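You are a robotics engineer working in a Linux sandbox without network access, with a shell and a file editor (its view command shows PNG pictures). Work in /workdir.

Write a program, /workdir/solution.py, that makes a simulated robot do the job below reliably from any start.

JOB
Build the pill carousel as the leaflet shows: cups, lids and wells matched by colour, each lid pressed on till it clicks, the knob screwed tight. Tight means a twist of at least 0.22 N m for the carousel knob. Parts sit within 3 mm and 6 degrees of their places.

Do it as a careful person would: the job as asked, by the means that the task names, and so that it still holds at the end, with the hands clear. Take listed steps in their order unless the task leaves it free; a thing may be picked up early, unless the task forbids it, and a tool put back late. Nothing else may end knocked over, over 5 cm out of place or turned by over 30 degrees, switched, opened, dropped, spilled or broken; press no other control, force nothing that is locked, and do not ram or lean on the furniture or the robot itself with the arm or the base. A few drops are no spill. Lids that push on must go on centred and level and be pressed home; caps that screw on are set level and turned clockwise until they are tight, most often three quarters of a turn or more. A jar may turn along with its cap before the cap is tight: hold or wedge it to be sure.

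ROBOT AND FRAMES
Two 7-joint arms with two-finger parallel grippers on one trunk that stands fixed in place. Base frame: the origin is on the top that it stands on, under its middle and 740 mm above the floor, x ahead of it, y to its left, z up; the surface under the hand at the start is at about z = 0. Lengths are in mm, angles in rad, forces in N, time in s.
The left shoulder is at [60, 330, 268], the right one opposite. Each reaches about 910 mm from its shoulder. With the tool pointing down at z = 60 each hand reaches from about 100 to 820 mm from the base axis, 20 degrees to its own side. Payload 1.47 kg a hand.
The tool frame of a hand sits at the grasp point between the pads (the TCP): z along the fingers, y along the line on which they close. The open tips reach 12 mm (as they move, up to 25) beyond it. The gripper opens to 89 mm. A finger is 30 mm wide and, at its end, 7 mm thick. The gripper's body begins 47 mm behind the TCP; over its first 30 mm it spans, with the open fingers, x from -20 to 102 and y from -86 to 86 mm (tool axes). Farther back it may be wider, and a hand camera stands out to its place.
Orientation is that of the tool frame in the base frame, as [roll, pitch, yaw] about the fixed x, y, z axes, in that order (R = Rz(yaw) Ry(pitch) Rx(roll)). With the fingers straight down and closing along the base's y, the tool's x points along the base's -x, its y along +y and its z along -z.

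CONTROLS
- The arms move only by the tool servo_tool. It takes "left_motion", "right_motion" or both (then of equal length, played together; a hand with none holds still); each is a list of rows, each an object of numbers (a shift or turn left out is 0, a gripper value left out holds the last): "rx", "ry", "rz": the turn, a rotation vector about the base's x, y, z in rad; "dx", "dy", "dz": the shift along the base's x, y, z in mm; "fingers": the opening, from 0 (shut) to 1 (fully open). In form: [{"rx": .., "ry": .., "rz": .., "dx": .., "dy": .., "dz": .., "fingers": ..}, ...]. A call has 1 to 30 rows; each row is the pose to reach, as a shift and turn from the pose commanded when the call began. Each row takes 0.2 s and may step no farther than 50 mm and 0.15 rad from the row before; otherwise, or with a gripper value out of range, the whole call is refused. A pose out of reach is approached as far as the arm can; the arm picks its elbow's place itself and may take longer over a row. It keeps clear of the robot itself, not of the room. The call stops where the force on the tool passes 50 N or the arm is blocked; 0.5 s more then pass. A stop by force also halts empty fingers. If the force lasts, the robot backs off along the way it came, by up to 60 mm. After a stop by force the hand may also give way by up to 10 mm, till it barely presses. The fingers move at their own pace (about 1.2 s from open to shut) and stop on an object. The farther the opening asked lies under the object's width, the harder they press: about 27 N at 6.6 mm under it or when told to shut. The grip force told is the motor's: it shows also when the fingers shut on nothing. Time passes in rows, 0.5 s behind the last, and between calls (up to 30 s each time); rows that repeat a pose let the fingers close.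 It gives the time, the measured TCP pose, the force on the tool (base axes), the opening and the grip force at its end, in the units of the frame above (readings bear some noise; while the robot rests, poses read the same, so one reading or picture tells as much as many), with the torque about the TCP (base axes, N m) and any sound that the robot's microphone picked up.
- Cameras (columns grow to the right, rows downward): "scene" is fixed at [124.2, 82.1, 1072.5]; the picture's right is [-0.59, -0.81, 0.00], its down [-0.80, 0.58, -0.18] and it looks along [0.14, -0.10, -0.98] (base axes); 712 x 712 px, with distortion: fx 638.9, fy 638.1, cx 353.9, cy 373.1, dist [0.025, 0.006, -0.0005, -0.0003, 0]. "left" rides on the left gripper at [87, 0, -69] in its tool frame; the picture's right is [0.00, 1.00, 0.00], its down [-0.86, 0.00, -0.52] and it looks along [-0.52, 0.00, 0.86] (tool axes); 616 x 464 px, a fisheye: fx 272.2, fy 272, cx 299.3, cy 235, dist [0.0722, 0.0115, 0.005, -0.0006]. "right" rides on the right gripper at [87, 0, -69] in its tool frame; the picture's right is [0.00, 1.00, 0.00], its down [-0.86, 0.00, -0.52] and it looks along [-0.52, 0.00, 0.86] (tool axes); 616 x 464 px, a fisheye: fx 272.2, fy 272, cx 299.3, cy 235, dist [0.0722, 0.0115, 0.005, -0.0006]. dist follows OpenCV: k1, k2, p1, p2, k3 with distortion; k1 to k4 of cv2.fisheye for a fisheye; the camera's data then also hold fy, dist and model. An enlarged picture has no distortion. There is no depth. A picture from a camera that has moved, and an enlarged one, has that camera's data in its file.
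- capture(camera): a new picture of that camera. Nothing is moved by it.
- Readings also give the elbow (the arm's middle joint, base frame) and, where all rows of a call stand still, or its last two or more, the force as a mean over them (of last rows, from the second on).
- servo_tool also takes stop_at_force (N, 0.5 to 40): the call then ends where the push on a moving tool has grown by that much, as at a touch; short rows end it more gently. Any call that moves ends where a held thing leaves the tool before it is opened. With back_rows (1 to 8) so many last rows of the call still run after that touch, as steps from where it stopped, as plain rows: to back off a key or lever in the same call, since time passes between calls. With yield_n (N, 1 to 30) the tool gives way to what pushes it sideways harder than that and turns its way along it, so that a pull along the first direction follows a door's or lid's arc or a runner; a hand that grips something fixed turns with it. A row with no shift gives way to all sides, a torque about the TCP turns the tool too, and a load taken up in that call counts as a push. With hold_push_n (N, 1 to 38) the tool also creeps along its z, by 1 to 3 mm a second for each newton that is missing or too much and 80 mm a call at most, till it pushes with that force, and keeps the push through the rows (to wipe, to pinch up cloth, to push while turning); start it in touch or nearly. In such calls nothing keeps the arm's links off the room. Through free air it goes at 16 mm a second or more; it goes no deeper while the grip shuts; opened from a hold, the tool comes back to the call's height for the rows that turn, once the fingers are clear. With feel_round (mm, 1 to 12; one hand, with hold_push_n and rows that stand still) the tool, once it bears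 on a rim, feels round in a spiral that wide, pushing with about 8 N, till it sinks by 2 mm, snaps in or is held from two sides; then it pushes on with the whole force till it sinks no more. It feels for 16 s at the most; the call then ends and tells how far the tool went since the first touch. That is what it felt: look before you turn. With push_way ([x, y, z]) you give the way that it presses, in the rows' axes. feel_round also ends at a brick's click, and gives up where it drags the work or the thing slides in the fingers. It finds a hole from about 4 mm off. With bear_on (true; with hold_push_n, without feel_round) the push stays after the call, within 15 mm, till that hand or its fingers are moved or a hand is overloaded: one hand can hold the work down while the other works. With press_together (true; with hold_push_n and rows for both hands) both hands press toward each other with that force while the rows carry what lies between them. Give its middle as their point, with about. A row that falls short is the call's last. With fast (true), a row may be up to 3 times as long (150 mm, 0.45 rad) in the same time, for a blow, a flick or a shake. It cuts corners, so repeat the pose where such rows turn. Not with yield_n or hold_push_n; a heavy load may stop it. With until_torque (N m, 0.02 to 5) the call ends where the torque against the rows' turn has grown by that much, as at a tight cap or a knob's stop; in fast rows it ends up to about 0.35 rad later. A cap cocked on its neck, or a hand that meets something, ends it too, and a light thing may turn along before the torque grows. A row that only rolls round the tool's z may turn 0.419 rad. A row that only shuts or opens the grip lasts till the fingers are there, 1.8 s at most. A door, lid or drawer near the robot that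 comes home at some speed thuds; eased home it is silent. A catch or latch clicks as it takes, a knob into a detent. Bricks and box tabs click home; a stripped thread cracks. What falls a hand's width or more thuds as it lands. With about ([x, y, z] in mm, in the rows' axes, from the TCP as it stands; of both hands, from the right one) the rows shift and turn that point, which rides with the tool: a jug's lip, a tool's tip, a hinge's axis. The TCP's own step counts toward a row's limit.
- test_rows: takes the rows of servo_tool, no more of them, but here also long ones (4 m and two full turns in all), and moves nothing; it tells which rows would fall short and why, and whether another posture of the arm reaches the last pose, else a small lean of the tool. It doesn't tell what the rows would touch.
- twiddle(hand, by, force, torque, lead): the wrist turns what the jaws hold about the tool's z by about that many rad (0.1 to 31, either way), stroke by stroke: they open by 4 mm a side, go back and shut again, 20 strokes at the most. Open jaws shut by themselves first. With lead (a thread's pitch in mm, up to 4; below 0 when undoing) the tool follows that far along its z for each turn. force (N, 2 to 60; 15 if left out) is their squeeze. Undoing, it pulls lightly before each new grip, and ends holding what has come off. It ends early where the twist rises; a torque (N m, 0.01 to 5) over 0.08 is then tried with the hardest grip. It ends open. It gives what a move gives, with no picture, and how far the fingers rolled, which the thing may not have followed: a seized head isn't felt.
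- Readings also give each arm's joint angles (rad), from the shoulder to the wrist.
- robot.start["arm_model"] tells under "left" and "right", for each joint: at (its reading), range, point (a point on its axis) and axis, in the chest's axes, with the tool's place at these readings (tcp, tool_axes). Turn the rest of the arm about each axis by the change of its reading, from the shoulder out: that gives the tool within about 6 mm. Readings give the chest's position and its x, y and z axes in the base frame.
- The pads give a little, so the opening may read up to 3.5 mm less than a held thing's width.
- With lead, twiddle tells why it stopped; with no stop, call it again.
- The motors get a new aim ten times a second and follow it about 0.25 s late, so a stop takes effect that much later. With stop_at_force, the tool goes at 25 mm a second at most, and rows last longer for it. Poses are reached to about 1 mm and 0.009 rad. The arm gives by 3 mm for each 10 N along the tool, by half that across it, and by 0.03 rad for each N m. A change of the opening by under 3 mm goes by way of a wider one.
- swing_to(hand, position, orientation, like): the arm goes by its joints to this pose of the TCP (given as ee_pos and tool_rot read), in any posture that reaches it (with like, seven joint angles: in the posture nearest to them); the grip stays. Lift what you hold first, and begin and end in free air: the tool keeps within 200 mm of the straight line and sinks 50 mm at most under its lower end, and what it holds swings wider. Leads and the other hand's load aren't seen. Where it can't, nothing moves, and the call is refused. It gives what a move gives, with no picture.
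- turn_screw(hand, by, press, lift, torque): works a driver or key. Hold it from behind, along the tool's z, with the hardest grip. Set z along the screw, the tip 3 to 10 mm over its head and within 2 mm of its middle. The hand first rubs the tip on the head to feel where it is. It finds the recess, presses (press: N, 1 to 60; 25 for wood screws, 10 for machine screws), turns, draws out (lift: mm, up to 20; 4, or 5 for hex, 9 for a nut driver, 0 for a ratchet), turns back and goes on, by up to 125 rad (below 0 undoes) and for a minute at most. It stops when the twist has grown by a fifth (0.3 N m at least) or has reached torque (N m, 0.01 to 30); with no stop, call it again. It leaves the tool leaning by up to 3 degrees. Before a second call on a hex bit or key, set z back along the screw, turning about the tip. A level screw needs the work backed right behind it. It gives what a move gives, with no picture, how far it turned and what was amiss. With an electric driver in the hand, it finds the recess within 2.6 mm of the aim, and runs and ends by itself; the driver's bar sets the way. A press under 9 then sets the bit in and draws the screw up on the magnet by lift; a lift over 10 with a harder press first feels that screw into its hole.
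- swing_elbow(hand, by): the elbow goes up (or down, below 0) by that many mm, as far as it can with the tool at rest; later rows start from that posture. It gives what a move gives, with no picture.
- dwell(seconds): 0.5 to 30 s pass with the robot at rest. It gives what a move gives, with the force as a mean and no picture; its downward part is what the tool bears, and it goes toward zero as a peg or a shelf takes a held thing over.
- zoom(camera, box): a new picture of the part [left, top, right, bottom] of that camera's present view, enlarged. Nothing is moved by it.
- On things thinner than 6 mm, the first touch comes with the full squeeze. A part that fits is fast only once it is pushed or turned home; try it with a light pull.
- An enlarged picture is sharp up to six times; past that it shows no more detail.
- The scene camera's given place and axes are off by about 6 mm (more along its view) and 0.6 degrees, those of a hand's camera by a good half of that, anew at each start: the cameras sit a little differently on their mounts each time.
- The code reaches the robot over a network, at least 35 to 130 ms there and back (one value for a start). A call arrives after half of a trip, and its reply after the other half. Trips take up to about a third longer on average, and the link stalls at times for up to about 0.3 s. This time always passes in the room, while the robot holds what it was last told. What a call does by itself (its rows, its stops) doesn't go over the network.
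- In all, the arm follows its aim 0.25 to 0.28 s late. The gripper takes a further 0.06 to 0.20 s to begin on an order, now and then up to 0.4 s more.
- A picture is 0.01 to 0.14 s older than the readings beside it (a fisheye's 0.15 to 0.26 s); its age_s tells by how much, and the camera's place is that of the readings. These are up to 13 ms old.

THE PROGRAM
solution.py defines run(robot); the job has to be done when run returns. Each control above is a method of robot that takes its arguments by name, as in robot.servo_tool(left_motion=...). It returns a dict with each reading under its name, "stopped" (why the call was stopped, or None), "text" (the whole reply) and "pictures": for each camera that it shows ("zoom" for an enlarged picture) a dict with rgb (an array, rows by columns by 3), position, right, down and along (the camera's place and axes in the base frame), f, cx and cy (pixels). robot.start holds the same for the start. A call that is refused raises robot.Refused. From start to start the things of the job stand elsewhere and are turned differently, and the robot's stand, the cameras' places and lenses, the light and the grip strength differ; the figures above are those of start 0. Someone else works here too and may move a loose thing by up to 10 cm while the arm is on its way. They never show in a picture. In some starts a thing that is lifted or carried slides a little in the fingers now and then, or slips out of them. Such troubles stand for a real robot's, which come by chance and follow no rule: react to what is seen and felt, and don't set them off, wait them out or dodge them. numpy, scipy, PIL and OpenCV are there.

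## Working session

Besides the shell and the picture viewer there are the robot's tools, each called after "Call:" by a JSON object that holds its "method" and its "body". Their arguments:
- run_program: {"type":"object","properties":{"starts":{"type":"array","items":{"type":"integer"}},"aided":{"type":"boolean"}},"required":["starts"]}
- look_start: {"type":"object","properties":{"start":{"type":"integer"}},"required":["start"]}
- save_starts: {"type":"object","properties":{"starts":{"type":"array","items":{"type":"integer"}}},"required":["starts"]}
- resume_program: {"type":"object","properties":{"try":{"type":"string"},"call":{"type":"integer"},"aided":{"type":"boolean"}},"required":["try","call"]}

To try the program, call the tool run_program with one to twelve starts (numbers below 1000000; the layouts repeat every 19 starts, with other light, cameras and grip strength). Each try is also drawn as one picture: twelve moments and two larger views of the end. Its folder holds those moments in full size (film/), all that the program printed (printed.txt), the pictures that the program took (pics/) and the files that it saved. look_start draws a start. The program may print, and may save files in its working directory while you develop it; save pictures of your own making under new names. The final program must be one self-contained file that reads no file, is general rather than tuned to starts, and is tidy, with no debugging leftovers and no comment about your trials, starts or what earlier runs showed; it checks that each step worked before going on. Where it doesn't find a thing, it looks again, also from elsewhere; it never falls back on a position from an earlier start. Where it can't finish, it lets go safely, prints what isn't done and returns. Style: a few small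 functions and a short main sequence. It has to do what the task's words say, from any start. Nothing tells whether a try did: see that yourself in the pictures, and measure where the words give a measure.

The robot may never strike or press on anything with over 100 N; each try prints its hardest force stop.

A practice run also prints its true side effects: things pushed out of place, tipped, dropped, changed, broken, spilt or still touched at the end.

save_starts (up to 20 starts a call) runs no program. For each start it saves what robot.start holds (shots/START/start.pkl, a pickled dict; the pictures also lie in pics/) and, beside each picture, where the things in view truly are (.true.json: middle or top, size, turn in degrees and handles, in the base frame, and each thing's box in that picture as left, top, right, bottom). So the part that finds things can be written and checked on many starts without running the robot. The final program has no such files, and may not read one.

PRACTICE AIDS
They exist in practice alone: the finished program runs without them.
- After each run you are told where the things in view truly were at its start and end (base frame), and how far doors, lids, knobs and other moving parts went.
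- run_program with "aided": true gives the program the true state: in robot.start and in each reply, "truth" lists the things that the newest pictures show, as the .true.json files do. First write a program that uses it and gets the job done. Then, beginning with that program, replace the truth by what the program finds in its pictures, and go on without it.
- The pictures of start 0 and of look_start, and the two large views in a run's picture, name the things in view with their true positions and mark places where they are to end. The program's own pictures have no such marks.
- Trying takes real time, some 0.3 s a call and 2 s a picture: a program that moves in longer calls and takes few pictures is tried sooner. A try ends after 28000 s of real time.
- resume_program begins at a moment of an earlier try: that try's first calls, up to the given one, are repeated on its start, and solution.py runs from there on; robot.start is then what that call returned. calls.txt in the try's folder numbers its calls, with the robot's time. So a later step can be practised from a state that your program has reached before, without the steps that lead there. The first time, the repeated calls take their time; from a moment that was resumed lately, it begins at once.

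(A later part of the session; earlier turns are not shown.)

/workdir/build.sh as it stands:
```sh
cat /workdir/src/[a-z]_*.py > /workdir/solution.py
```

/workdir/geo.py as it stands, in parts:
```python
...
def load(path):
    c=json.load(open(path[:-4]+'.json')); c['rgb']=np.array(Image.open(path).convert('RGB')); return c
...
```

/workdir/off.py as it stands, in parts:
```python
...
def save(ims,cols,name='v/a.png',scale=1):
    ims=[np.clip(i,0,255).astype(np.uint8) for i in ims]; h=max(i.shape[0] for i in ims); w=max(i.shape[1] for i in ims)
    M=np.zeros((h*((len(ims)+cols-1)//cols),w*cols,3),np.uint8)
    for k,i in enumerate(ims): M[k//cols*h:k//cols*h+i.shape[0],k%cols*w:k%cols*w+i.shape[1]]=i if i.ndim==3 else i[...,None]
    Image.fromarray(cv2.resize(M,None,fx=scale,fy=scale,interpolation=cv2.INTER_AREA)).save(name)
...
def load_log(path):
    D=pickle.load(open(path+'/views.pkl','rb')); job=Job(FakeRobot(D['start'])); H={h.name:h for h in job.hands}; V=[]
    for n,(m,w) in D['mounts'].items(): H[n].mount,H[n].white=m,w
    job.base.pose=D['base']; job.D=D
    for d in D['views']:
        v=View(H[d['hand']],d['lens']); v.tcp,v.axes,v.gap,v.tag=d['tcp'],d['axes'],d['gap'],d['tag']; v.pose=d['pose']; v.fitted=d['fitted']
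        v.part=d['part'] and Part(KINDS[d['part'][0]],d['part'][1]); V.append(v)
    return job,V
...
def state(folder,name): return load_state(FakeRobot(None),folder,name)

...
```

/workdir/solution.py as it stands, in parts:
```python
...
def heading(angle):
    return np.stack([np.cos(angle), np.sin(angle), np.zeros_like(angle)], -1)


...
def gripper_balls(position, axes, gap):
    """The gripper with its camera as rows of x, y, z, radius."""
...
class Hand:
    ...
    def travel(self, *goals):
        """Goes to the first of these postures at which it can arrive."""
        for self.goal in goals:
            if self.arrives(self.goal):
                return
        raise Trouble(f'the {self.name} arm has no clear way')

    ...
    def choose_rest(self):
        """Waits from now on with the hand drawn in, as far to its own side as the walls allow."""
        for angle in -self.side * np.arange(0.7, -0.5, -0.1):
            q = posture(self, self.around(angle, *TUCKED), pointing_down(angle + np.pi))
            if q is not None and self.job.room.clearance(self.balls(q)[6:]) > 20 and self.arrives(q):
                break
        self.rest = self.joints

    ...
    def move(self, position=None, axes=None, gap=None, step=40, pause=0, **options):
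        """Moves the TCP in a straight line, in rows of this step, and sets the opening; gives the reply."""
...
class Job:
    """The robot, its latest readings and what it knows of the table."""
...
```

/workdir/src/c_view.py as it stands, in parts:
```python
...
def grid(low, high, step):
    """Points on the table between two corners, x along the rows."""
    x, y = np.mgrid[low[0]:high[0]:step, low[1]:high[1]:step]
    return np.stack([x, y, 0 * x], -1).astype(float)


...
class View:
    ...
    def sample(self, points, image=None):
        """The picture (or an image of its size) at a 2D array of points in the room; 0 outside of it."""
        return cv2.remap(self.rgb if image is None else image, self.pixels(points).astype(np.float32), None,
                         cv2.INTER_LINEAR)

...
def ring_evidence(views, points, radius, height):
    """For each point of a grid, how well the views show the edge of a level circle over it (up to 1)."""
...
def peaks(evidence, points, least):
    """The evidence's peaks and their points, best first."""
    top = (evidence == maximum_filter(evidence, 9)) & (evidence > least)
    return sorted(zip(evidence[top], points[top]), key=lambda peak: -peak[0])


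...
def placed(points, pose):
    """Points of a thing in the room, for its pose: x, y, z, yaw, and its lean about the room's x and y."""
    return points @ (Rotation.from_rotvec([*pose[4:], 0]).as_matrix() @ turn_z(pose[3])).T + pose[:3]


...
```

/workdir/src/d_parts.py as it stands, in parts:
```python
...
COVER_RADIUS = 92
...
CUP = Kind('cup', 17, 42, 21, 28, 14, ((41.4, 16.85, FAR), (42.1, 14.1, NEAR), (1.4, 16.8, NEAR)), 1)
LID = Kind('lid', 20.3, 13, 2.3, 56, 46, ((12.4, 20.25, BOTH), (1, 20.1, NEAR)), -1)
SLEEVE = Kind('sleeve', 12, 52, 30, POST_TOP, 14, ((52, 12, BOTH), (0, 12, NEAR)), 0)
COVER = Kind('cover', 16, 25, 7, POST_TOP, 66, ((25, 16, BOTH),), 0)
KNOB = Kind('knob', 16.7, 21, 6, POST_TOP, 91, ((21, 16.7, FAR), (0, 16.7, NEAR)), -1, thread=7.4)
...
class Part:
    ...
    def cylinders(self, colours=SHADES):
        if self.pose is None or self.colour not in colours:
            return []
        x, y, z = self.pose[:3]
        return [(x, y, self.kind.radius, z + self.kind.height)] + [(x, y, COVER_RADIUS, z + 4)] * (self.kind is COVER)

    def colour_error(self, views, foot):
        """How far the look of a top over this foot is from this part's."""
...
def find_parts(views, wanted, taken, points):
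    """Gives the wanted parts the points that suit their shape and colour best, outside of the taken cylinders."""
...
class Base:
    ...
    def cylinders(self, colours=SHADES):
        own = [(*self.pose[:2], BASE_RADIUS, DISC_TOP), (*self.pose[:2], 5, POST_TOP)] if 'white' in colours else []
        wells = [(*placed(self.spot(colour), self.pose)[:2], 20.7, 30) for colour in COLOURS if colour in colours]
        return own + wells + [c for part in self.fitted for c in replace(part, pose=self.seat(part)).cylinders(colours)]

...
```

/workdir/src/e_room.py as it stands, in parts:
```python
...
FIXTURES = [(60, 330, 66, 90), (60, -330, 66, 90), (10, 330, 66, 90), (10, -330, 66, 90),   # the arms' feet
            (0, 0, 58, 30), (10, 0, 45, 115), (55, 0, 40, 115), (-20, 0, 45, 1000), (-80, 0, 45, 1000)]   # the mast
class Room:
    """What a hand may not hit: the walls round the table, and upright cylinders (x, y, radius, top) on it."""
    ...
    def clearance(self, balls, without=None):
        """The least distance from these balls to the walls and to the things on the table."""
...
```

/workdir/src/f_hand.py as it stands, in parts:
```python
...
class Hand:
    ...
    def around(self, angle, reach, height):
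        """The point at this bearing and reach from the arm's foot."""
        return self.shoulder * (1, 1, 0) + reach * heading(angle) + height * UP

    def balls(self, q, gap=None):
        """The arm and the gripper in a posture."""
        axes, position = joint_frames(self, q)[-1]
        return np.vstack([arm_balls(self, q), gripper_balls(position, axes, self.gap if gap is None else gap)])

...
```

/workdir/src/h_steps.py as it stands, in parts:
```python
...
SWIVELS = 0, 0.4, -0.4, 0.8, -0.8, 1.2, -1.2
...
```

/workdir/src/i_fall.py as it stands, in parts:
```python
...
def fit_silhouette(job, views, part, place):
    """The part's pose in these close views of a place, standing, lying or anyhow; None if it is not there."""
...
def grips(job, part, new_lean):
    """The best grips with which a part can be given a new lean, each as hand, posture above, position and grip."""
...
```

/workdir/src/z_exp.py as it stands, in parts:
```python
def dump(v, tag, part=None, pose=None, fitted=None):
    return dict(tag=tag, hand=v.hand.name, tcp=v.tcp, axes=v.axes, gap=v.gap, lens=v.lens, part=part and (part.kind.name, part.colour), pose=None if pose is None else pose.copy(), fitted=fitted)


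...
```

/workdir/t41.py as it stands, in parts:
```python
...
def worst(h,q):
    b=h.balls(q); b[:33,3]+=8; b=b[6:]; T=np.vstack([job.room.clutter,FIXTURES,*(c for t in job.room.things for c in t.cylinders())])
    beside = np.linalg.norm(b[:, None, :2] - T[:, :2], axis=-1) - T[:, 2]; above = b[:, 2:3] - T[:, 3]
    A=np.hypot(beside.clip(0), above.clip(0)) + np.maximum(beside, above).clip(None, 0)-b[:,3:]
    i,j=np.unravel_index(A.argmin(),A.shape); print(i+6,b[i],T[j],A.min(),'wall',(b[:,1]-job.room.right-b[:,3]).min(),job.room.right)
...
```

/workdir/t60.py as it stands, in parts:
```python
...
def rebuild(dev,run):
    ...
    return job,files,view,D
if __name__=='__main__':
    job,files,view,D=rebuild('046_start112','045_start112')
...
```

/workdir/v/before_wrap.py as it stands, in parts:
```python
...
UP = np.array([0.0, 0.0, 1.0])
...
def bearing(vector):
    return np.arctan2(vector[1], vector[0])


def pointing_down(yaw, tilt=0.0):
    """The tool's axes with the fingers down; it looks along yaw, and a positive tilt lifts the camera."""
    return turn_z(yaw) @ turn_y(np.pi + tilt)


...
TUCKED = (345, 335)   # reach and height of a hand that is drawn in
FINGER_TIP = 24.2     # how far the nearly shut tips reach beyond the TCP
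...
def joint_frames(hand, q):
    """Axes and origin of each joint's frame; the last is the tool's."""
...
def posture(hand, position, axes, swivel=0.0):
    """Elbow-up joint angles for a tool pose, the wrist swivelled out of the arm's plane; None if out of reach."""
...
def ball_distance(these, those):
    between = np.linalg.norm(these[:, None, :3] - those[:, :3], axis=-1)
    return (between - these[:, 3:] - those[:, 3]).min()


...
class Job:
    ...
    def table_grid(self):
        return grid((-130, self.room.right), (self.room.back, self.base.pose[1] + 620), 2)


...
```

View /workdir/v/a.png

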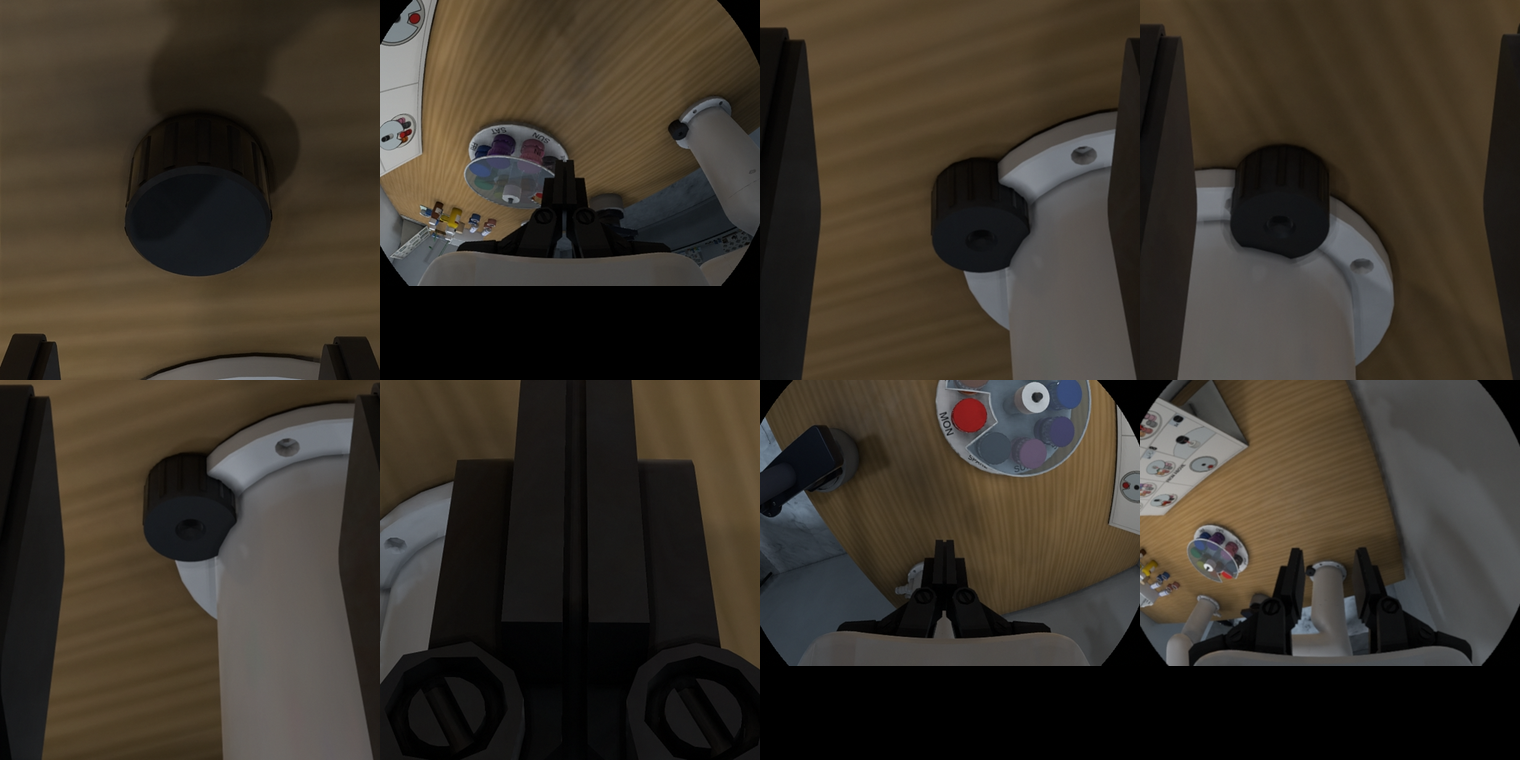

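```bash
cd /workdir && cat > t62.py <<'E'
from t60 import *
job0,files,view,D=rebuild('046_start111','045_start111')
N=lambda f:int(f.split('/')[-1].split('_')[0]); F={N(f):f for f in files}
job=state('046_start111',18); knob=job.parts[18]; knob.pose=None
W=[view(F[n],'right') for n in (553,557)]
pose=fit_silhouette(job,W,knob,np.array([100.,-290,12])); print(pose, np.hypot(pose[0]-60,pose[1]+330))
pickle.dump(pose,open('knobpose.pkl','wb'))
E
OMP_NUM_THREADS=1 python t62.py; cat exp_self.py | head -60; cat > t63.py <<'E'
from off import *
import re,sys
out=[]
for d in sorted(glob.glob('runs/04[0136]_start*'))[int(sys.argv[1])::2]:
    try: job,V=load_log(d)
    except Exception as e: continue
    V=[v for v in V if v.tag=='survey']
    if not V: continue
    job.room=Room(V,[]); pts=job.table_grid(); find_parts(V,job.parts,job.base.cylinders(),pts)
    taken=job.base.cylinders()+[c for p in job.parts for c in p.cylinders()]
    line=[]
    for kind in (CUP,LID,SLEEVE,COVER,KNOB):
        ev=ring_evidence(V,pts,*((COVER_RADIUS,2) if kind is COVER else (kind.radius,kind.height)))
        P=[(s,f) for s,f in peaks(ev,pts,0.3)[:40] if all(np.hypot(x-f[0],y-f[1])>r+10 for x,y,r,_ in taken)]
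        for p in job.parts:
            if p.kind is kind:
                false=max([(s-0.5*p.colour_error(V,f),f[0],f[1]) for s,f in P],default=(-9,0,0))
                out.append((d,str(p),getattr(p,'merit',0) if p.pose is not None else -9,false))
    print(d,' '.join(f'{o[1][4:]}:{o[2]:.2f}/{o[3][0]:.2f}' for o in out if o[0]==d and (o[2]<0.45 or o[3][0]>0.1)),flush=True)
pickle.dump(out,open(f'merits{sys.argv[1]}.pkl','wb'))
E
(OMP_NUM_THREADS=1 python t63.py 0 > m0.txt &) ; OMP_NUM_THREADS=1 python t63.py 1 > m1.txt; sleep 15; cat m0.txt m1.txt | sort -V
```

```text
  silhouette the black knob 2 [ 102.28 -286.08    0.      0.      0.  ] [2.03 2.03 1.33] inside 0.85 beside 0.00 support 0.75
     hollow 0.071
     hollow 0.000
[ 102.28 -286.08   21.      3.14   -0.     -3.14] 60.963212256230186


def run(robot):
    job = Job(robot)
    hand = job.hands[0]
    job.room.clutter = job.room.clutter[:1]
    rng = np.random.default_rng(1)
    out = []
    way = heading(0.1)
    centre = hand.shoulder * (1, 1, 0)
    for gap in (48, 89):
        hand.move(gap=gap, pause=3)
        for look in np.radians(np.arange(-150, 151, 30)):
            q = posture(hand, centre + 290 * way + 250 * UP, pointing_down(0.1 + np.pi + look))
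            hand.swing(q)
            here, axes0, q0 = hand.position, hand.axes, hand.joints
            for z, tilt in product((30, 60, 100, 140, 175, 210), (-0.6, -0.3, 0, 0.3, 0.6) if gap < 60 else (0,)):
                axes = pointing_down(0.1 + np.pi + look, tilt)
                turn = Rotation.from_matrix(axes @ axes0.T).as_rotvec()
                radii = np.linspace(260, 50, 29)
                rows = [dict(zip(('dx', 'dy', 'dz', 'rx', 'ry', 'rz'), np.r_[centre + r * way + z * UP - here, turn].tolist())) for r in radii]
                try:
                    text = robot.test_rows(right_motion=rows)['text']
                except robot.Refused as e:
                    text = 'REFUSED ' + str(e)
                out.append(dict(gap=gap, look=look, z=z, tilt=tilt, q0=q0, radii=radii, text=text))
    for o in out[:400:57]: print(o['gap'], o['look'], o['z'], o['tilt'], o['text'][:700])
    try:
        hand.job.robot.swing_to(hand='right', position=(centre + 110 * way + 190 * UP).tolist(), orientation=Rotation.from_matrix(pointing_down(1.6)).as_euler('xyz').tolist())
    except robot.Refused as e:
        print('REFUSAL', e)
    pickle.dump(out, open('self.pkl', 'wb'))
runs/040_start57 grey cup:0.65/0.12 grey lid:0.76/0.35 blue lid:0.75/0.21 white cover:0.45/-9.00 black knob:0.80/0.40
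runs/040_start58 grey cup:0.71/0.24 grey lid:0.75/0.25 blue lid:0.75/0.22 white sleeve:0.71/0.14 black knob:0.78/0.40
runs/040_start59 grey cup:0.67/0.26 grey lid:0.72/0.24 black knob:0.78/0.39
runs/040_start63 grey cup:0.70/0.18 grey lid:0.75/0.24 black knob:0.78/0.41
runs/040_start64 grey lid:0.67/0.20 blue lid:0.60/0.12 black knob:0.76/0.44
runs/040_start66 orange cup:0.67/0.20 grey cup:0.73/0.23 blue cup:0.84/0.34 grey lid:0.59/0.33 black knob:0.81/0.51
runs/040_start67 grey lid:0.76/0.24 black knob:0.84/0.44
runs/040_start68 grey cup:0.74/0.27 grey lid:0.74/0.25 blue lid:0.80/0.14 white sleeve:0.73/0.10 black knob:0.77/0.43
runs/040_start72 grey cup:0.61/0.10 grey lid:0.72/0.27 blue lid:0.74/0.13 black knob:0.78/0.45
runs/040_start73 grey cup:0.52/0.23 grey lid:0.75/0.31 blue lid:0.64/0.14 black knob:0.68/0.40
runs/040_start74 grey cup:0.73/0.24 grey lid:0.50/0.32 blue lid:0.49/0.13 white cover:0.35/-9.00 black knob:0.71/0.45
runs/041_start64 grey lid:0.71/0.19 blue lid:0.62/0.12 black knob:0.77/0.41
runs/041_start69 grey cup:0.73/0.15 grey lid:0.67/0.29 pink lid:0.82/0.10 blue lid:0.72/0.15 white cover:0.37/-9.00 black knob:0.71/0.44
runs/041_start75 grey lid:0.75/0.30 pink lid:0.84/0.10 blue lid:0.67/0.25 black knob:0.79/0.47
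runs/041_start76 grey cup:0.67/0.13 grey lid:0.76/0.30 blue lid:0.77/0.14 black knob:0.79/0.41
runs/041_start77 grey cup:0.66/0.15 grey lid:0.75/0.28 blue lid:0.76/0.16 white sleeve:0.69/0.14 white cover:0.44/-9.00 black knob:0.76/0.39
runs/041_start78 grey cup:0.69/0.25 grey lid:0.73/0.29 blue lid:0.69/0.13 black knob:0.77/0.38
runs/041_start79 blue cup:0.77/0.27 grey lid:0.75/0.26 blue lid:0.67/0.13 black knob:0.70/0.41
runs/041_start80 grey cup:0.59/0.22 grey lid:0.79/0.29 pink lid:0.85/0.12 white sleeve:0.67/0.12 black knob:0.78/0.42
runs/041_start83 grey lid:0.71/0.22 blue lid:0.63/0.13 black knob:0.75/0.35
runs/041_start85 grey cup:0.72/0.17 grey lid:0.63/0.29 pink lid:0.82/0.14 blue lid:0.65/0.14 white cover:0.42/-9.00 black knob:0.78/0.44
runs/041_start88 grey lid:0.69/0.23 blue lid:0.75/0.17 white cover:0.43/-9.00 black knob:0.75/0.47
runs/041_start93 grey cup:0.71/0.35 blue cup:0.81/0.15 grey lid:0.60/0.37 pink lid:0.81/0.12 blue lid:0.53/0.28 white sleeve:0.77/0.12 white cover:0.33/-9.00 black knob:0.75/0.53
runs/043_start81 grey cup:0.61/0.22 grey lid:0.73/0.22 blue lid:0.71/0.19 black knob:0.77/0.36
runs/043_start82 grey cup:0.68/0.28 grey lid:0.76/0.27 blue lid:0.75/0.26 white sleeve:0.78/0.18 white cover:0.44/-9.00 black knob:0.79/0.37
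runs/043_start84 grey cup:0.61/0.18 grey lid:0.79/0.42 blue lid:0.72/0.16 black knob:0.76/0.43
runs/043_start86 grey cup:0.73/0.26 grey lid:0.75/0.27 blue lid:0.69/0.13 black knob:0.80/0.40
runs/043_start87 grey cup:0.73/0.25 grey lid:0.76/0.24 white sleeve:0.75/0.10 black knob:0.78/0.44
runs/043_start89 grey lid:0.74/0.31 pink lid:0.81/0.11 blue lid:0.75/0.15 black knob:0.71/0.46
runs/043_start90 grey cup:0.72/0.13 grey lid:0.78/0.27 blue lid:0.73/0.17 black knob:0.78/0.45
runs/043_start91 grey cup:0.67/0.23 grey lid:0.71/0.27 blue lid:0.73/0.18 black knob:0.77/0.46
runs/043_start92 grey cup:0.59/0.18 grey lid:0.74/0.29 blue lid:0.69/0.16 black knob:0.73/0.43
runs/043_start94 grey cup:0.62/0.26 blue cup:0.77/0.30 grey lid:0.75/0.35 blue lid:0.69/0.15 black knob:0.75/0.46
runs/043_start102 grey lid:0.69/0.20 blue lid:0.67/0.15 black knob:0.77/0.40
runs/043_start121 red cup:0.37/-0.31 grey lid:0.70/0.19 black knob:0.77/0.37
runs/046_start111 grey cup:0.54/0.11 grey lid:0.74/0.26 blue lid:0.69/0.24 black knob:0.74/0.38
runs/046_start112 grey cup:0.71/0.33 blue cup:0.79/0.15 grey lid:0.66/0.35 blue lid:0.32/0.21 white cover:0.39/-9.00 black knob:0.67/0.49
```

```bash
cd /workdir && cat > t64.py <<'E'
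from off import *
runs={}
for d in sorted(glob.glob('runs/04[0136]_start*')): runs[int(d.split('start')[-1])%19]=d
def coverage(V,pts):
    w=0
    for v in V:
        m=cv2.erode(v.sample(pts+13*UP,v.unhidden),np.ones((5,5)))
        w=w+m*(400/np.linalg.norm(pts-v.eye,axis=-1).clip(350))**3
    return w
def show(job,w,pts,label):
    im=cv2.applyColorMap(np.uint8((w/(w+0.5)*255).clip(0,255)),cv2.COLORMAP_JET)[::-1,::-1,::-1].copy()
    im=cv2.resize(im,None,fx=2,fy=2,interpolation=cv2.INTER_NEAREST)
    P=lambda x,y:(int((pts[0,-1,1]-y)/4),int((pts[-1,0,0]-x)/4))
    for p in job.parts:
        if p.pose is not None: cv2.circle(im,P(*p.pose[:2]),4,(255,255,255),1)
    for x,y,r,t in FIXTURES: cv2.circle(im,P(x,y),int(r/4),(0,0,0),1)
    cv2.line(im,P(-200,job.room.right),P(900,job.room.right),(255,255,255)); cv2.line(im,P(job.room.back,-900),P(job.room.back,900),(255,255,255))
    cv2.putText(im,label,(4,14),0,0.5,(255,255,255)); return im
pts=grid((-130,-850),(800,650),8)
if __name__=='__main__':
    ims=[]
    for k in sorted(runs):
        job,V=load_log(runs[k]); V=[v for v in V if v.tag=='survey']; S=state(runs[k][5:],0)
        w=coverage(V,pts); ims.append(show(S,w,pts,str(k)))
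        print(k,len(V),round(S.room.right),sorted((round(float(w[int((p.pose[0]+130)/8),int((p.pose[1]+850)/8)]),1),str(p)) for p in S.parts)[:2], [np.round(joint_frames(h,h.rest)[-1][1][:2]) for h in S.hands])
    save(ims,4,'v/a.png')
E
OMP_NUM_THREADS=1 python t64.py
```

```text
0 12 -632 [(2.6, 'the white cover'), (2.7, 'the red cup')] [array([ 397., -400.]), array([324., 553.])]
1 12 -536 [(2.6, 'the white cover'), (2.9, 'the red cup')] [array([ 398., -399.]), array([324., 551.])]
2 12 -584 [(1.8, 'the blue lid'), (3.0, 'the orange lid')] [array([ 378., -464.]), array([324., 553.])]
3 12 -632 [(2.0, 'the blue lid'), (2.2, 'the white cover')] [array([ 378., -465.]), array([324., 552.])]
4 12 -528 [(1.4, 'the red cup'), (2.6, 'the blue lid')] [array([ 397., -398.]), array([324., 551.])]
5 12 -632 [(2.2, 'the blue lid'), (2.6, 'the orange lid')] [array([ 403., -294.]), array([324., 552.])]
6 12 -536 [(2.5, 'the white cover'), (3.1, 'the pink cup')] [array([ 399., -398.]), array([324., 553.])]
7 12 -584 [(1.8, 'the blue lid'), (2.1, 'the red cup')] [array([ 363., -496.]), array([324., 552.])]
8 12 -688 [(2.2, 'the white sleeve'), (2.7, 'the blue lid')] [array([ 403., -295.]), array([323., 553.])]
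9 12 -728 [(1.8, 'the blue lid'), (1.8, 'the grey lid')] [array([ 377., -195.]), array([323., 552.])]
10 12 -584 [(2.2, 'the blue lid'), (3.2, 'the orange lid')] [array([ 378., -466.]), array([324., 552.])]
11 12 -536 [(2.5, 'the white cover'), (3.4, 'the grey lid')] [array([ 397., -399.]), array([325., 551.])]
12 11 -728 [(1.7, 'the white cover'), (1.9, 'the orange lid')] [array([ 377., -195.]), array([324., 553.])]
13 10 -632 [(2.6, 'the white cover'), (2.7, 'the black knob')] [array([ 497., -424.]), array([324., 552.])]
14 12 -536 [(2.6, 'the white cover'), (2.8, 'the blue lid')] [array([ 398., -400.]), array([324., 552.])]
15 12 -536 [(2.2, 'the blue lid'), (2.9, 'the white cover')] [array([ 398., -400.]), array([323., 553.])]
16 12 -584 [(2.0, 'the blue lid'), (2.4, 'the red cup')] [array([ 377., -464.]), array([324., 552.])]
17 12 -832 [(0.4, 'the blue lid'), (1.7, 'the grey lid')] [array([ 397., -261.]), array([323., 552.])]
18 12 -632 [(1.3, 'the blue lid'), (2.5, 'the orange lid')] [array([ 405., -329.]), array([324., 552.])]
```

View /workdir/v/a.png

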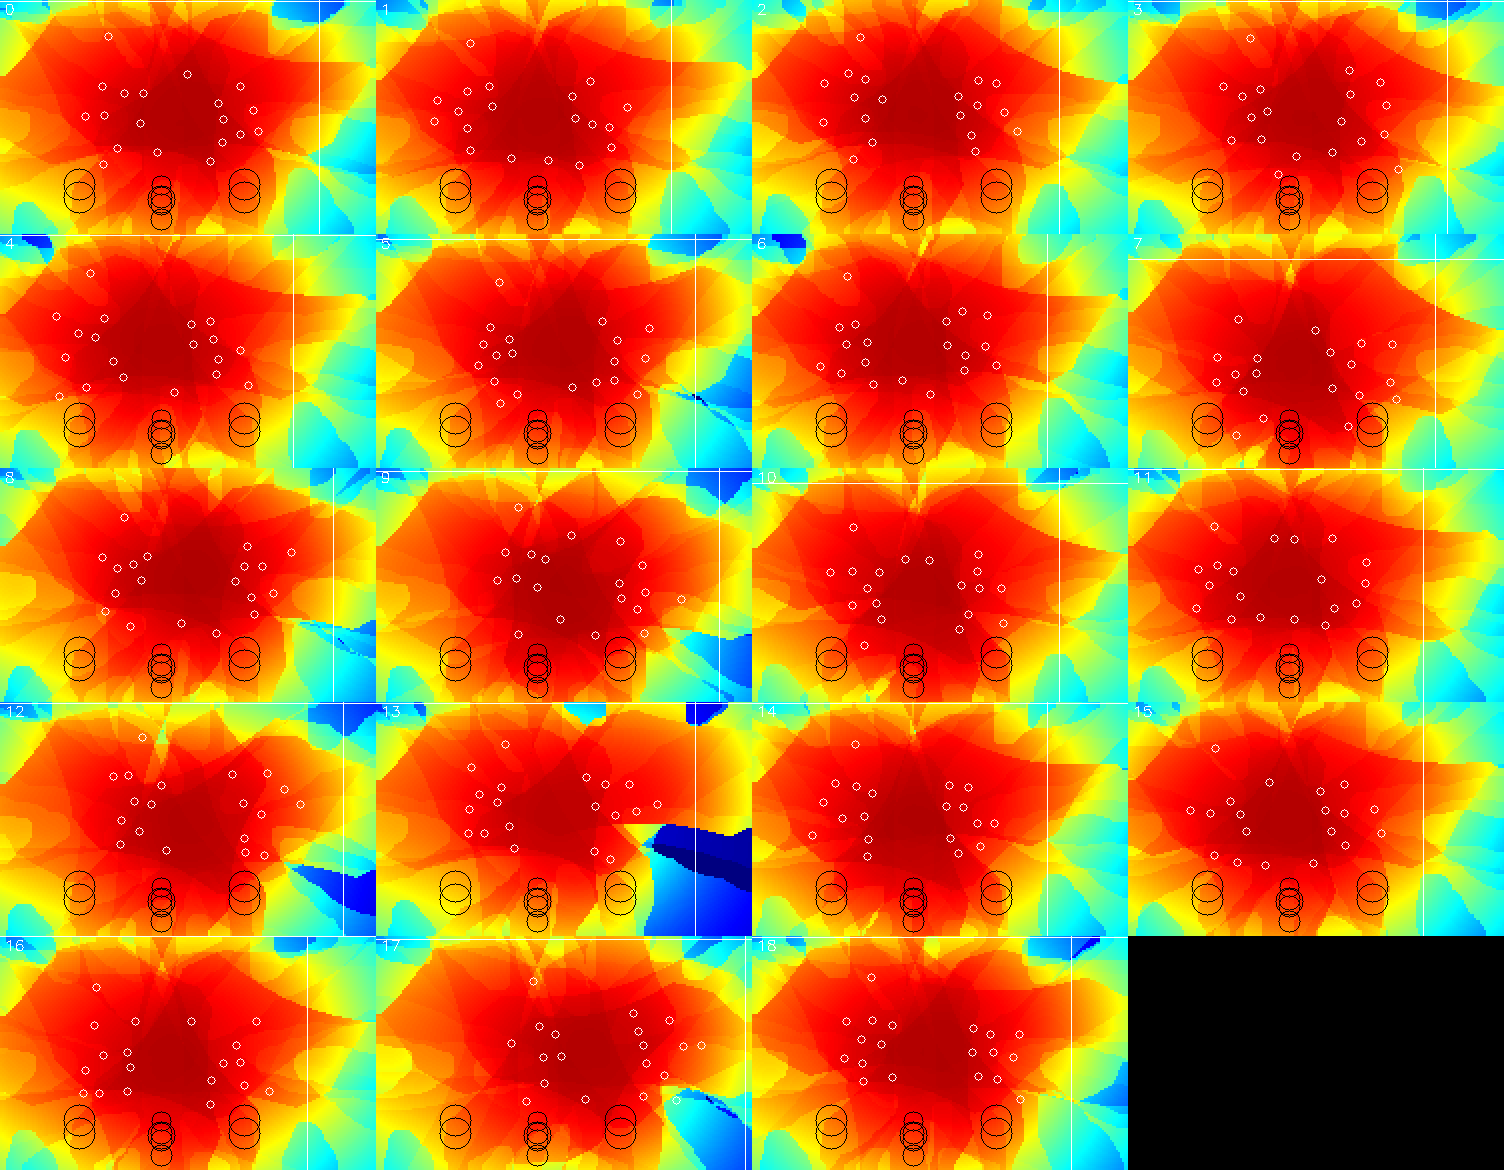

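```bash
cd /workdir && cat > t65.py <<'E'
from t64 import *
S={k:state(runs[k][5:],0) for k in sorted(runs)}
base={}
for k in S:
    job,V=load_log(runs[k]); V=[v for v in V if v.tag=='survey']; base[k]=coverage(V,pts)
    rest=[]
    h=S[k].hands[0]
    for angle in -np.arange(0.7,-0.5,-0.1):
        q=posture(h,h.around(angle,*TUCKED),pointing_down(angle+np.pi))
        if q is not None and S[k].room.clearance(h.balls(q,89)[6:])>20: break
    print(k,round(S[k].room.right),'rest now %.1f could be %.1f'%(bearing(joint_frames(h,h.rest)[-1][1]-h.shoulder),angle))
h=S[0].hands[0]; v=h.first_view; mask=v.unhidden
res=[]
for inward,reach,height,look in product((-0.4,-0.2,0,0.2),(260,300,345),(260,335),np.arange(-3,3.2,0.4)):
    p=h.around(inward,reach,height); A=pointing_down(inward-look); q=posture(h,p,A)
    if q is None: continue
    v.tcp,v.axes=p,A; w=coverage([v],pts); ok=0; worst=[]
    for k,job in S.items():
        hh=job.hands[0]; c=min(job.room.clearance(hh.balls(q,89)[6:]),12)>8 and hh.clearance(q,89)>5
        ok+=c; region=(pts[...,0]>40)&(pts[...,0]<300)&(pts[...,1]<-400)&(pts[...,1]>job.room.right+50)&(pts[...,1]>-700)
        worst.append(np.percentile((base[k]+c*w)[region],10))
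    res.append((np.mean(sorted(worst)[:6]),ok,inward,reach,height,look))
for r in sorted(res)[::-1][:16]: print(np.round(r,2))
print('always clear'); 
for r in [r for r in sorted(res)[::-1] if r[1]==19][:6]: print(np.round(r,2))
E
OMP_NUM_THREADS=1 python t65.py
```

```text
0 -632 rest now -0.2 could be -0.6
1 -536 rest now -0.2 could be -0.2
2 -584 rest now -0.4 could be -0.4
3 -632 rest now -0.4 could be -0.6
4 -528 rest now -0.2 could be -0.2
5 -632 rest now 0.1 could be -0.6
6 -536 rest now -0.2 could be -0.2
7 -584 rest now -0.5 could be -0.4
8 -688 rest now 0.1 could be -0.7
9 -728 rest now 0.4 could be -0.7
10 -584 rest now -0.4 could be -0.4
11 -536 rest now -0.2 could be -0.2
12 -728 rest now 0.4 could be -0.7
13 -632 rest now -0.2 could be -0.6
14 -536 rest now -0.2 could be -0.2
15 -536 rest now -0.2 could be -0.2
16 -584 rest now -0.4 could be -0.4
17 -832 rest now 0.2 could be -0.7
18 -632 rest now 0.0 could be -0.6
[  1.12  19.    -0.4  260.   260.     0.6 ]
[  1.1  18.   -0.4 260.  260.   -2.6]
[  1.05  19.    -0.2  260.   260.    -2.2 ]
[  1.05  19.    -0.4  260.   260.    -3.  ]
[  1.02  18.    -0.4  300.   260.     0.6 ]
[  1.02  19.    -0.2  260.   260.    -2.6 ]
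[  1.02  19.    -0.2  260.   260.     0.6 ]
[  1.   19.   -0.2 300.  260.   -2.2]
[  0.99  19.    -0.4  260.   260.     0.2 ]
[  0.98  19.    -0.2  300.   260.     0.6 ]
[  0.98  13.    -0.4  300.   260.    -2.2 ]
[  0.96  19.    -0.4  260.   260.     1.  ]
[  0.95  19.     0.   260.   260.    -2.2 ]
[  0.95  13.    -0.4  345.   260.    -2.2 ]
[  0.95  13.    -0.4  300.   260.    -2.6 ]
[  0.94  13.    -0.4  260.   260.    -2.2 ]
always clear
[  1.12  19.    -0.4  260.   260.     0.6 ]
[  1.05  19.    -0.2  260.   260.    -2.2 ]
[  1.05  19.    -0.4  260.   260.    -3.  ]
[  1.02  19.    -0.2  260.   260.    -2.6 ]
[  1.02  19.    -0.2  260.   260.     0.6 ]
[  1.   19.   -0.2 300.  260.   -2.2]
```

```bash
cd /workdir && cat > t66.py <<'E'
from off import *
import time
job=state('046_start111',18); knob=job.parts[18]; knob.pose=pickle.load(open('knobpose.pkl','rb')); knob.fallen=True
for h in job.hands:
    job.reply[h.name+'_joint angles']=h.rest
def terms(self,q,gap,without):
    balls, others = self.balls(q, gap), self.other.balls(self.other.rest)
    fc = ball_distance(balls[33:], np.r_[balls[:3], others[:3]]) - 22
    balls[:33, 3] += 8
    body = balls[6:][balls[6:, 3] > 10]
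    fing=balls[balls[:,3]<10]
    return np.array([self.job.room.clearance(body, without),self.job.room.clearance(fing, without),(body[:, 2] - body[:, 3]).min() - 3, ball_distance(balls[27:], balls[:12]) + 2, ball_distance(balls[18:27], balls[:9]) + 4, ball_distance(balls, others) - 5, fc])
kind=KNOB; middle=placed(kind.height/2*UP,knob.pose); R=[]
for hand,yaw,tilt,(x,z),sw in product(job.hands,np.radians(np.arange(0,360,15)),np.arange(-1.2,1.25,0.15),[(0,20),(8,20),(-8,20),(0,16)],SWIVELS):
    axes=pointing_down(yaw,tilt); under=x*np.sin(tilt)+15*abs(np.sin(tilt))+(FINGER_TIP-z)*np.cos(tilt)
    if 10.5-under<2: continue
    q=posture(hand,middle-axes@(x,0,z),axes,sw)
    if q is not None:
        t=terms(hand,q,48,knob); R.append((t.min(),hand.name,round(np.degrees(yaw)),round(tilt,2),x,z,sw,t))
R.sort(key=lambda r:-r[0])
print('room body, room fingers, table, self, self2, other, columns')
for r in R[:14]: print(r[1:7],np.round(r[7],1))
for job.leeway in (0,8,14):
    t0=time.time(); print(job.leeway,len(grips(job,knob,np.pi/2)),len(grips(job,knob,np.pi)),time.time()-t0)
E
OMP_NUM_THREADS=1 python t66.py
```

```text
room body, room fingers, table, self, self2, other, columns
('left', 45, np.float64(1.05), -8, 20, 0.8) [  1.8 -11.   10.7 237.2 132.7   7.6  -9.4]
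('right', 45, np.float64(1.05), -8, 20, 1.2) [ -9.7 -11.   10.7   6.6 141.9 308.8  -9.4]
('right', 45, np.float64(1.05), -8, 20, 0.8) [  0.3 -11.   10.7   6.6  43.3 308.8  -9.4]
('left', 45, np.float64(1.05), -8, 20, 1.2) [ 16.6 -11.   10.7 251.4 140.1   7.6  -9.4]
('right', 45, np.float64(1.05), -8, 20, -0.4) [ 16.6 -11.   10.7   6.6 113.4 260.9  -9.4]
('right', 45, np.float64(1.05), -8, 20, 0.4) [ 16.6 -11.   10.7   6.6  40.1 308.8  -9.4]
('left', 225, np.float64(-0.75), 8, 20, 0.4) [ 12.  -15.1  -4.8 252.3 139.1   5.9 -11.1]
('left', 225, np.float64(-0.75), 8, 20, -0.4) [ 12.  -15.1  -4.8 242.8 134.4   5.9 -11.1]
('right', 225, np.float64(-0.75), 8, 20, 0) [ 12.  -15.1  -4.8   4.9  67.8 320.5 -11.1]
('left', 225, np.float64(-0.75), 8, 20, 0.8) [ 12.  -15.1  -4.8 261.6 145.1   5.9 -11.1]
('right', 225, np.float64(-0.75), 8, 20, 0.4) [ 12.  -15.1  -4.8   4.9  75.8 320.5 -11.1]
('left', 225, np.float64(-0.75), 8, 20, 0) [ 12.  -15.1  -4.8 243.1 137.1   5.9 -11.1]
('right', 30, np.float64(1.2), -8, 20, -0.4) [  9.6 -15.8  -7.4   2.2  95.7 354.5 -13.8]
('right', 30, np.float64(1.2), -8, 20, 0) [  9.6 -15.8  -7.4   2.2  66.8 377.8 -13.8]
0 0 0 12.55323314666748
8 0 0 12.376734256744385
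14 0 0 12.256800889968872
```

```bash
cd /workdir && cat > exp_col.py <<'E'


def run(robot):
    job = Job(robot)
    job.room.clutter = job.room.clutter[:1]
    right, left = job.hands
    for hand in job.hands:
        hand.choose_rest()
    centre, out = right.shoulder * (1, 1, 0), []
    for hand in job.hands:
        for angle in (0.8, 0.0) if hand is right else (0.8,):
            way = heading(angle)
            for gap, low in (48, 3), (0, 21):
                hand.move(gap=gap, pause=3)
                for sign, tilts in (1, (0.6, 0.8, 1.05, 1.2)), (-1, (-0.4, -0.6, -0.75)):
                    yaw = angle + np.pi * (sign < 0)
                    axes = pointing_down(yaw, tilts[1])
                    qs = [q for sw in SWIVELS if (q := posture(hand, centre + 200 * way + 175 * UP, axes, sw)) is not None and hand.clearance(q) > 3]
                    try:
                        hand.travel(*qs)
                    except Trouble as e:
                        print(hand.name, angle, gap, sign, e); continue
                    here, axes0 = hand.position, hand.axes
                    for tilt in tilts:
                        axes = pointing_down(yaw, tilt)
                        turn = Rotation.from_matrix(axes @ axes0.T).as_rotvec()
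                        radii = np.linspace(152, 40, 29)   # of the middle of the tips' end
                        tcps = [centre + r * way + (low + 15 * abs(np.sin(tilt))) * UP - FINGER_TIP * axes[:, 2] for r in radii]
                        rows = [dict(zip(('dx', 'dy', 'dz', 'rx', 'ry', 'rz'), np.r_[p - here, turn].tolist())) for p in tcps]
                        try:
                            text = robot.test_rows(**{hand.name + '_motion': rows})['text']
                        except robot.Refused as e:
                            text = 'REFUSED ' + str(e)
                        model = [ball_distance(gripper_balls(p, axes, gap), right.balls(right.rest)[:3]) - 22 for p in tcps]
                        print(hand.name, angle, gap, tilt, 'model', radii[np.argmax(np.array(model) < 0)], '|', text[:230].replace('\n', ' '))
    print('\n' * 3000)
E
sh build.sh; cat exp_col.py >> solution.py; python -c "import ast;ast.parse(open('solution.py').read());print('ok')"
```

```text
ok
```

Call:
{"method": "run_program", "body": {"starts": [16], "aided": true}}

```text
start 16: the program ran to its end; ended at 79 s after 64 calls; force stops 0; side effects: none; picture: runs/047_start16/film.png
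truly, at the start (base frame, mm): carousel base middle [293.0, -30.0, 50.0], turned -90.0 degrees; red pill cup middle [166.0, 315.0, 21.0], turned -54.0 degrees; orange pill cup middle [331.0, 137.0, 21.0], turned 139.0 degrees; yellow pill cup middle [273.0, 124.0, 21.0], turned -84.0 degrees; green pill cup middle [442.0, 270.0, 21.0], turned -113.0 degrees; blue pill cup middle [321.0, 232.0, 21.0], turned -106.0 degrees; purple pill cup middle [179.0, 136.0, 21.0], turned 150.0 degrees; pink pill cup middle [262.0, 305.0, 21.0], turned 76.0 degrees; grey pill cup middle [166.0, 251.0, 21.0], turned 95.0 degrees; spacer sleeve middle [459.0, 104.0, 26.0], turned -176.0 degrees; carousel cover middle [595.0, 262.0, 13.0], turned -9.0 degrees; red cup lid middle [220.0, -199.0, 7.0], turned -19.0 degrees; orange cup lid middle [295.0, -317.0, 7.0], turned -93.0 degrees; yellow cup lid middle [362.0, -300.0, 7.0], turned -57.0 degrees; green cup lid middle [123.0, -198.0, 7.0], turned 152.0 degrees; blue cup lid middle [174.0, -434.0, 7.0], turned 8.0 degrees
truly, at the end (base frame, mm): carousel base middle [200.0, -52.0, 50.0], turned -83.0 degrees; red pill cup middle [166.0, 315.0, 21.0], turned -54.0 degrees; orange pill cup middle [331.0, 137.0, 21.0], turned 139.0 degrees; yellow pill cup middle [273.0, 124.0, 21.0], turned -84.0 degrees; green pill cup middle [442.0, 270.0, 21.0], turned -113.0 degrees; blue pill cup middle [321.0, 232.0, 21.0], turned -106.0 degrees; purple pill cup middle [179.0, 136.0, 21.0], turned 150.0 degrees; pink pill cup middle [262.0, 305.0, 21.0], turned 76.0 degrees; grey pill cup middle [166.0, 251.0, 21.0], turned 95.0 degrees; spacer sleeve middle [459.0, 104.0, 26.0], turned -176.0 degrees; carousel cover middle [595.0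, 262.0, 13.0], turned -9.0 degrees; red cup lid middle [220.0, -199.0, 7.0], turned -19.0 degrees; orange cup lid middle [295.0, -317.0, 7.0], turned -93.0 degrees; yellow cup lid middle [362.0, -300.0, 7.0], turned -57.0 degrees; green cup lid middle [123.0, -198.0, 7.0], turned 152.0 degrees; blue cup lid middle [174.0, -434.0, 7.0], turned 8.0 degrees
```

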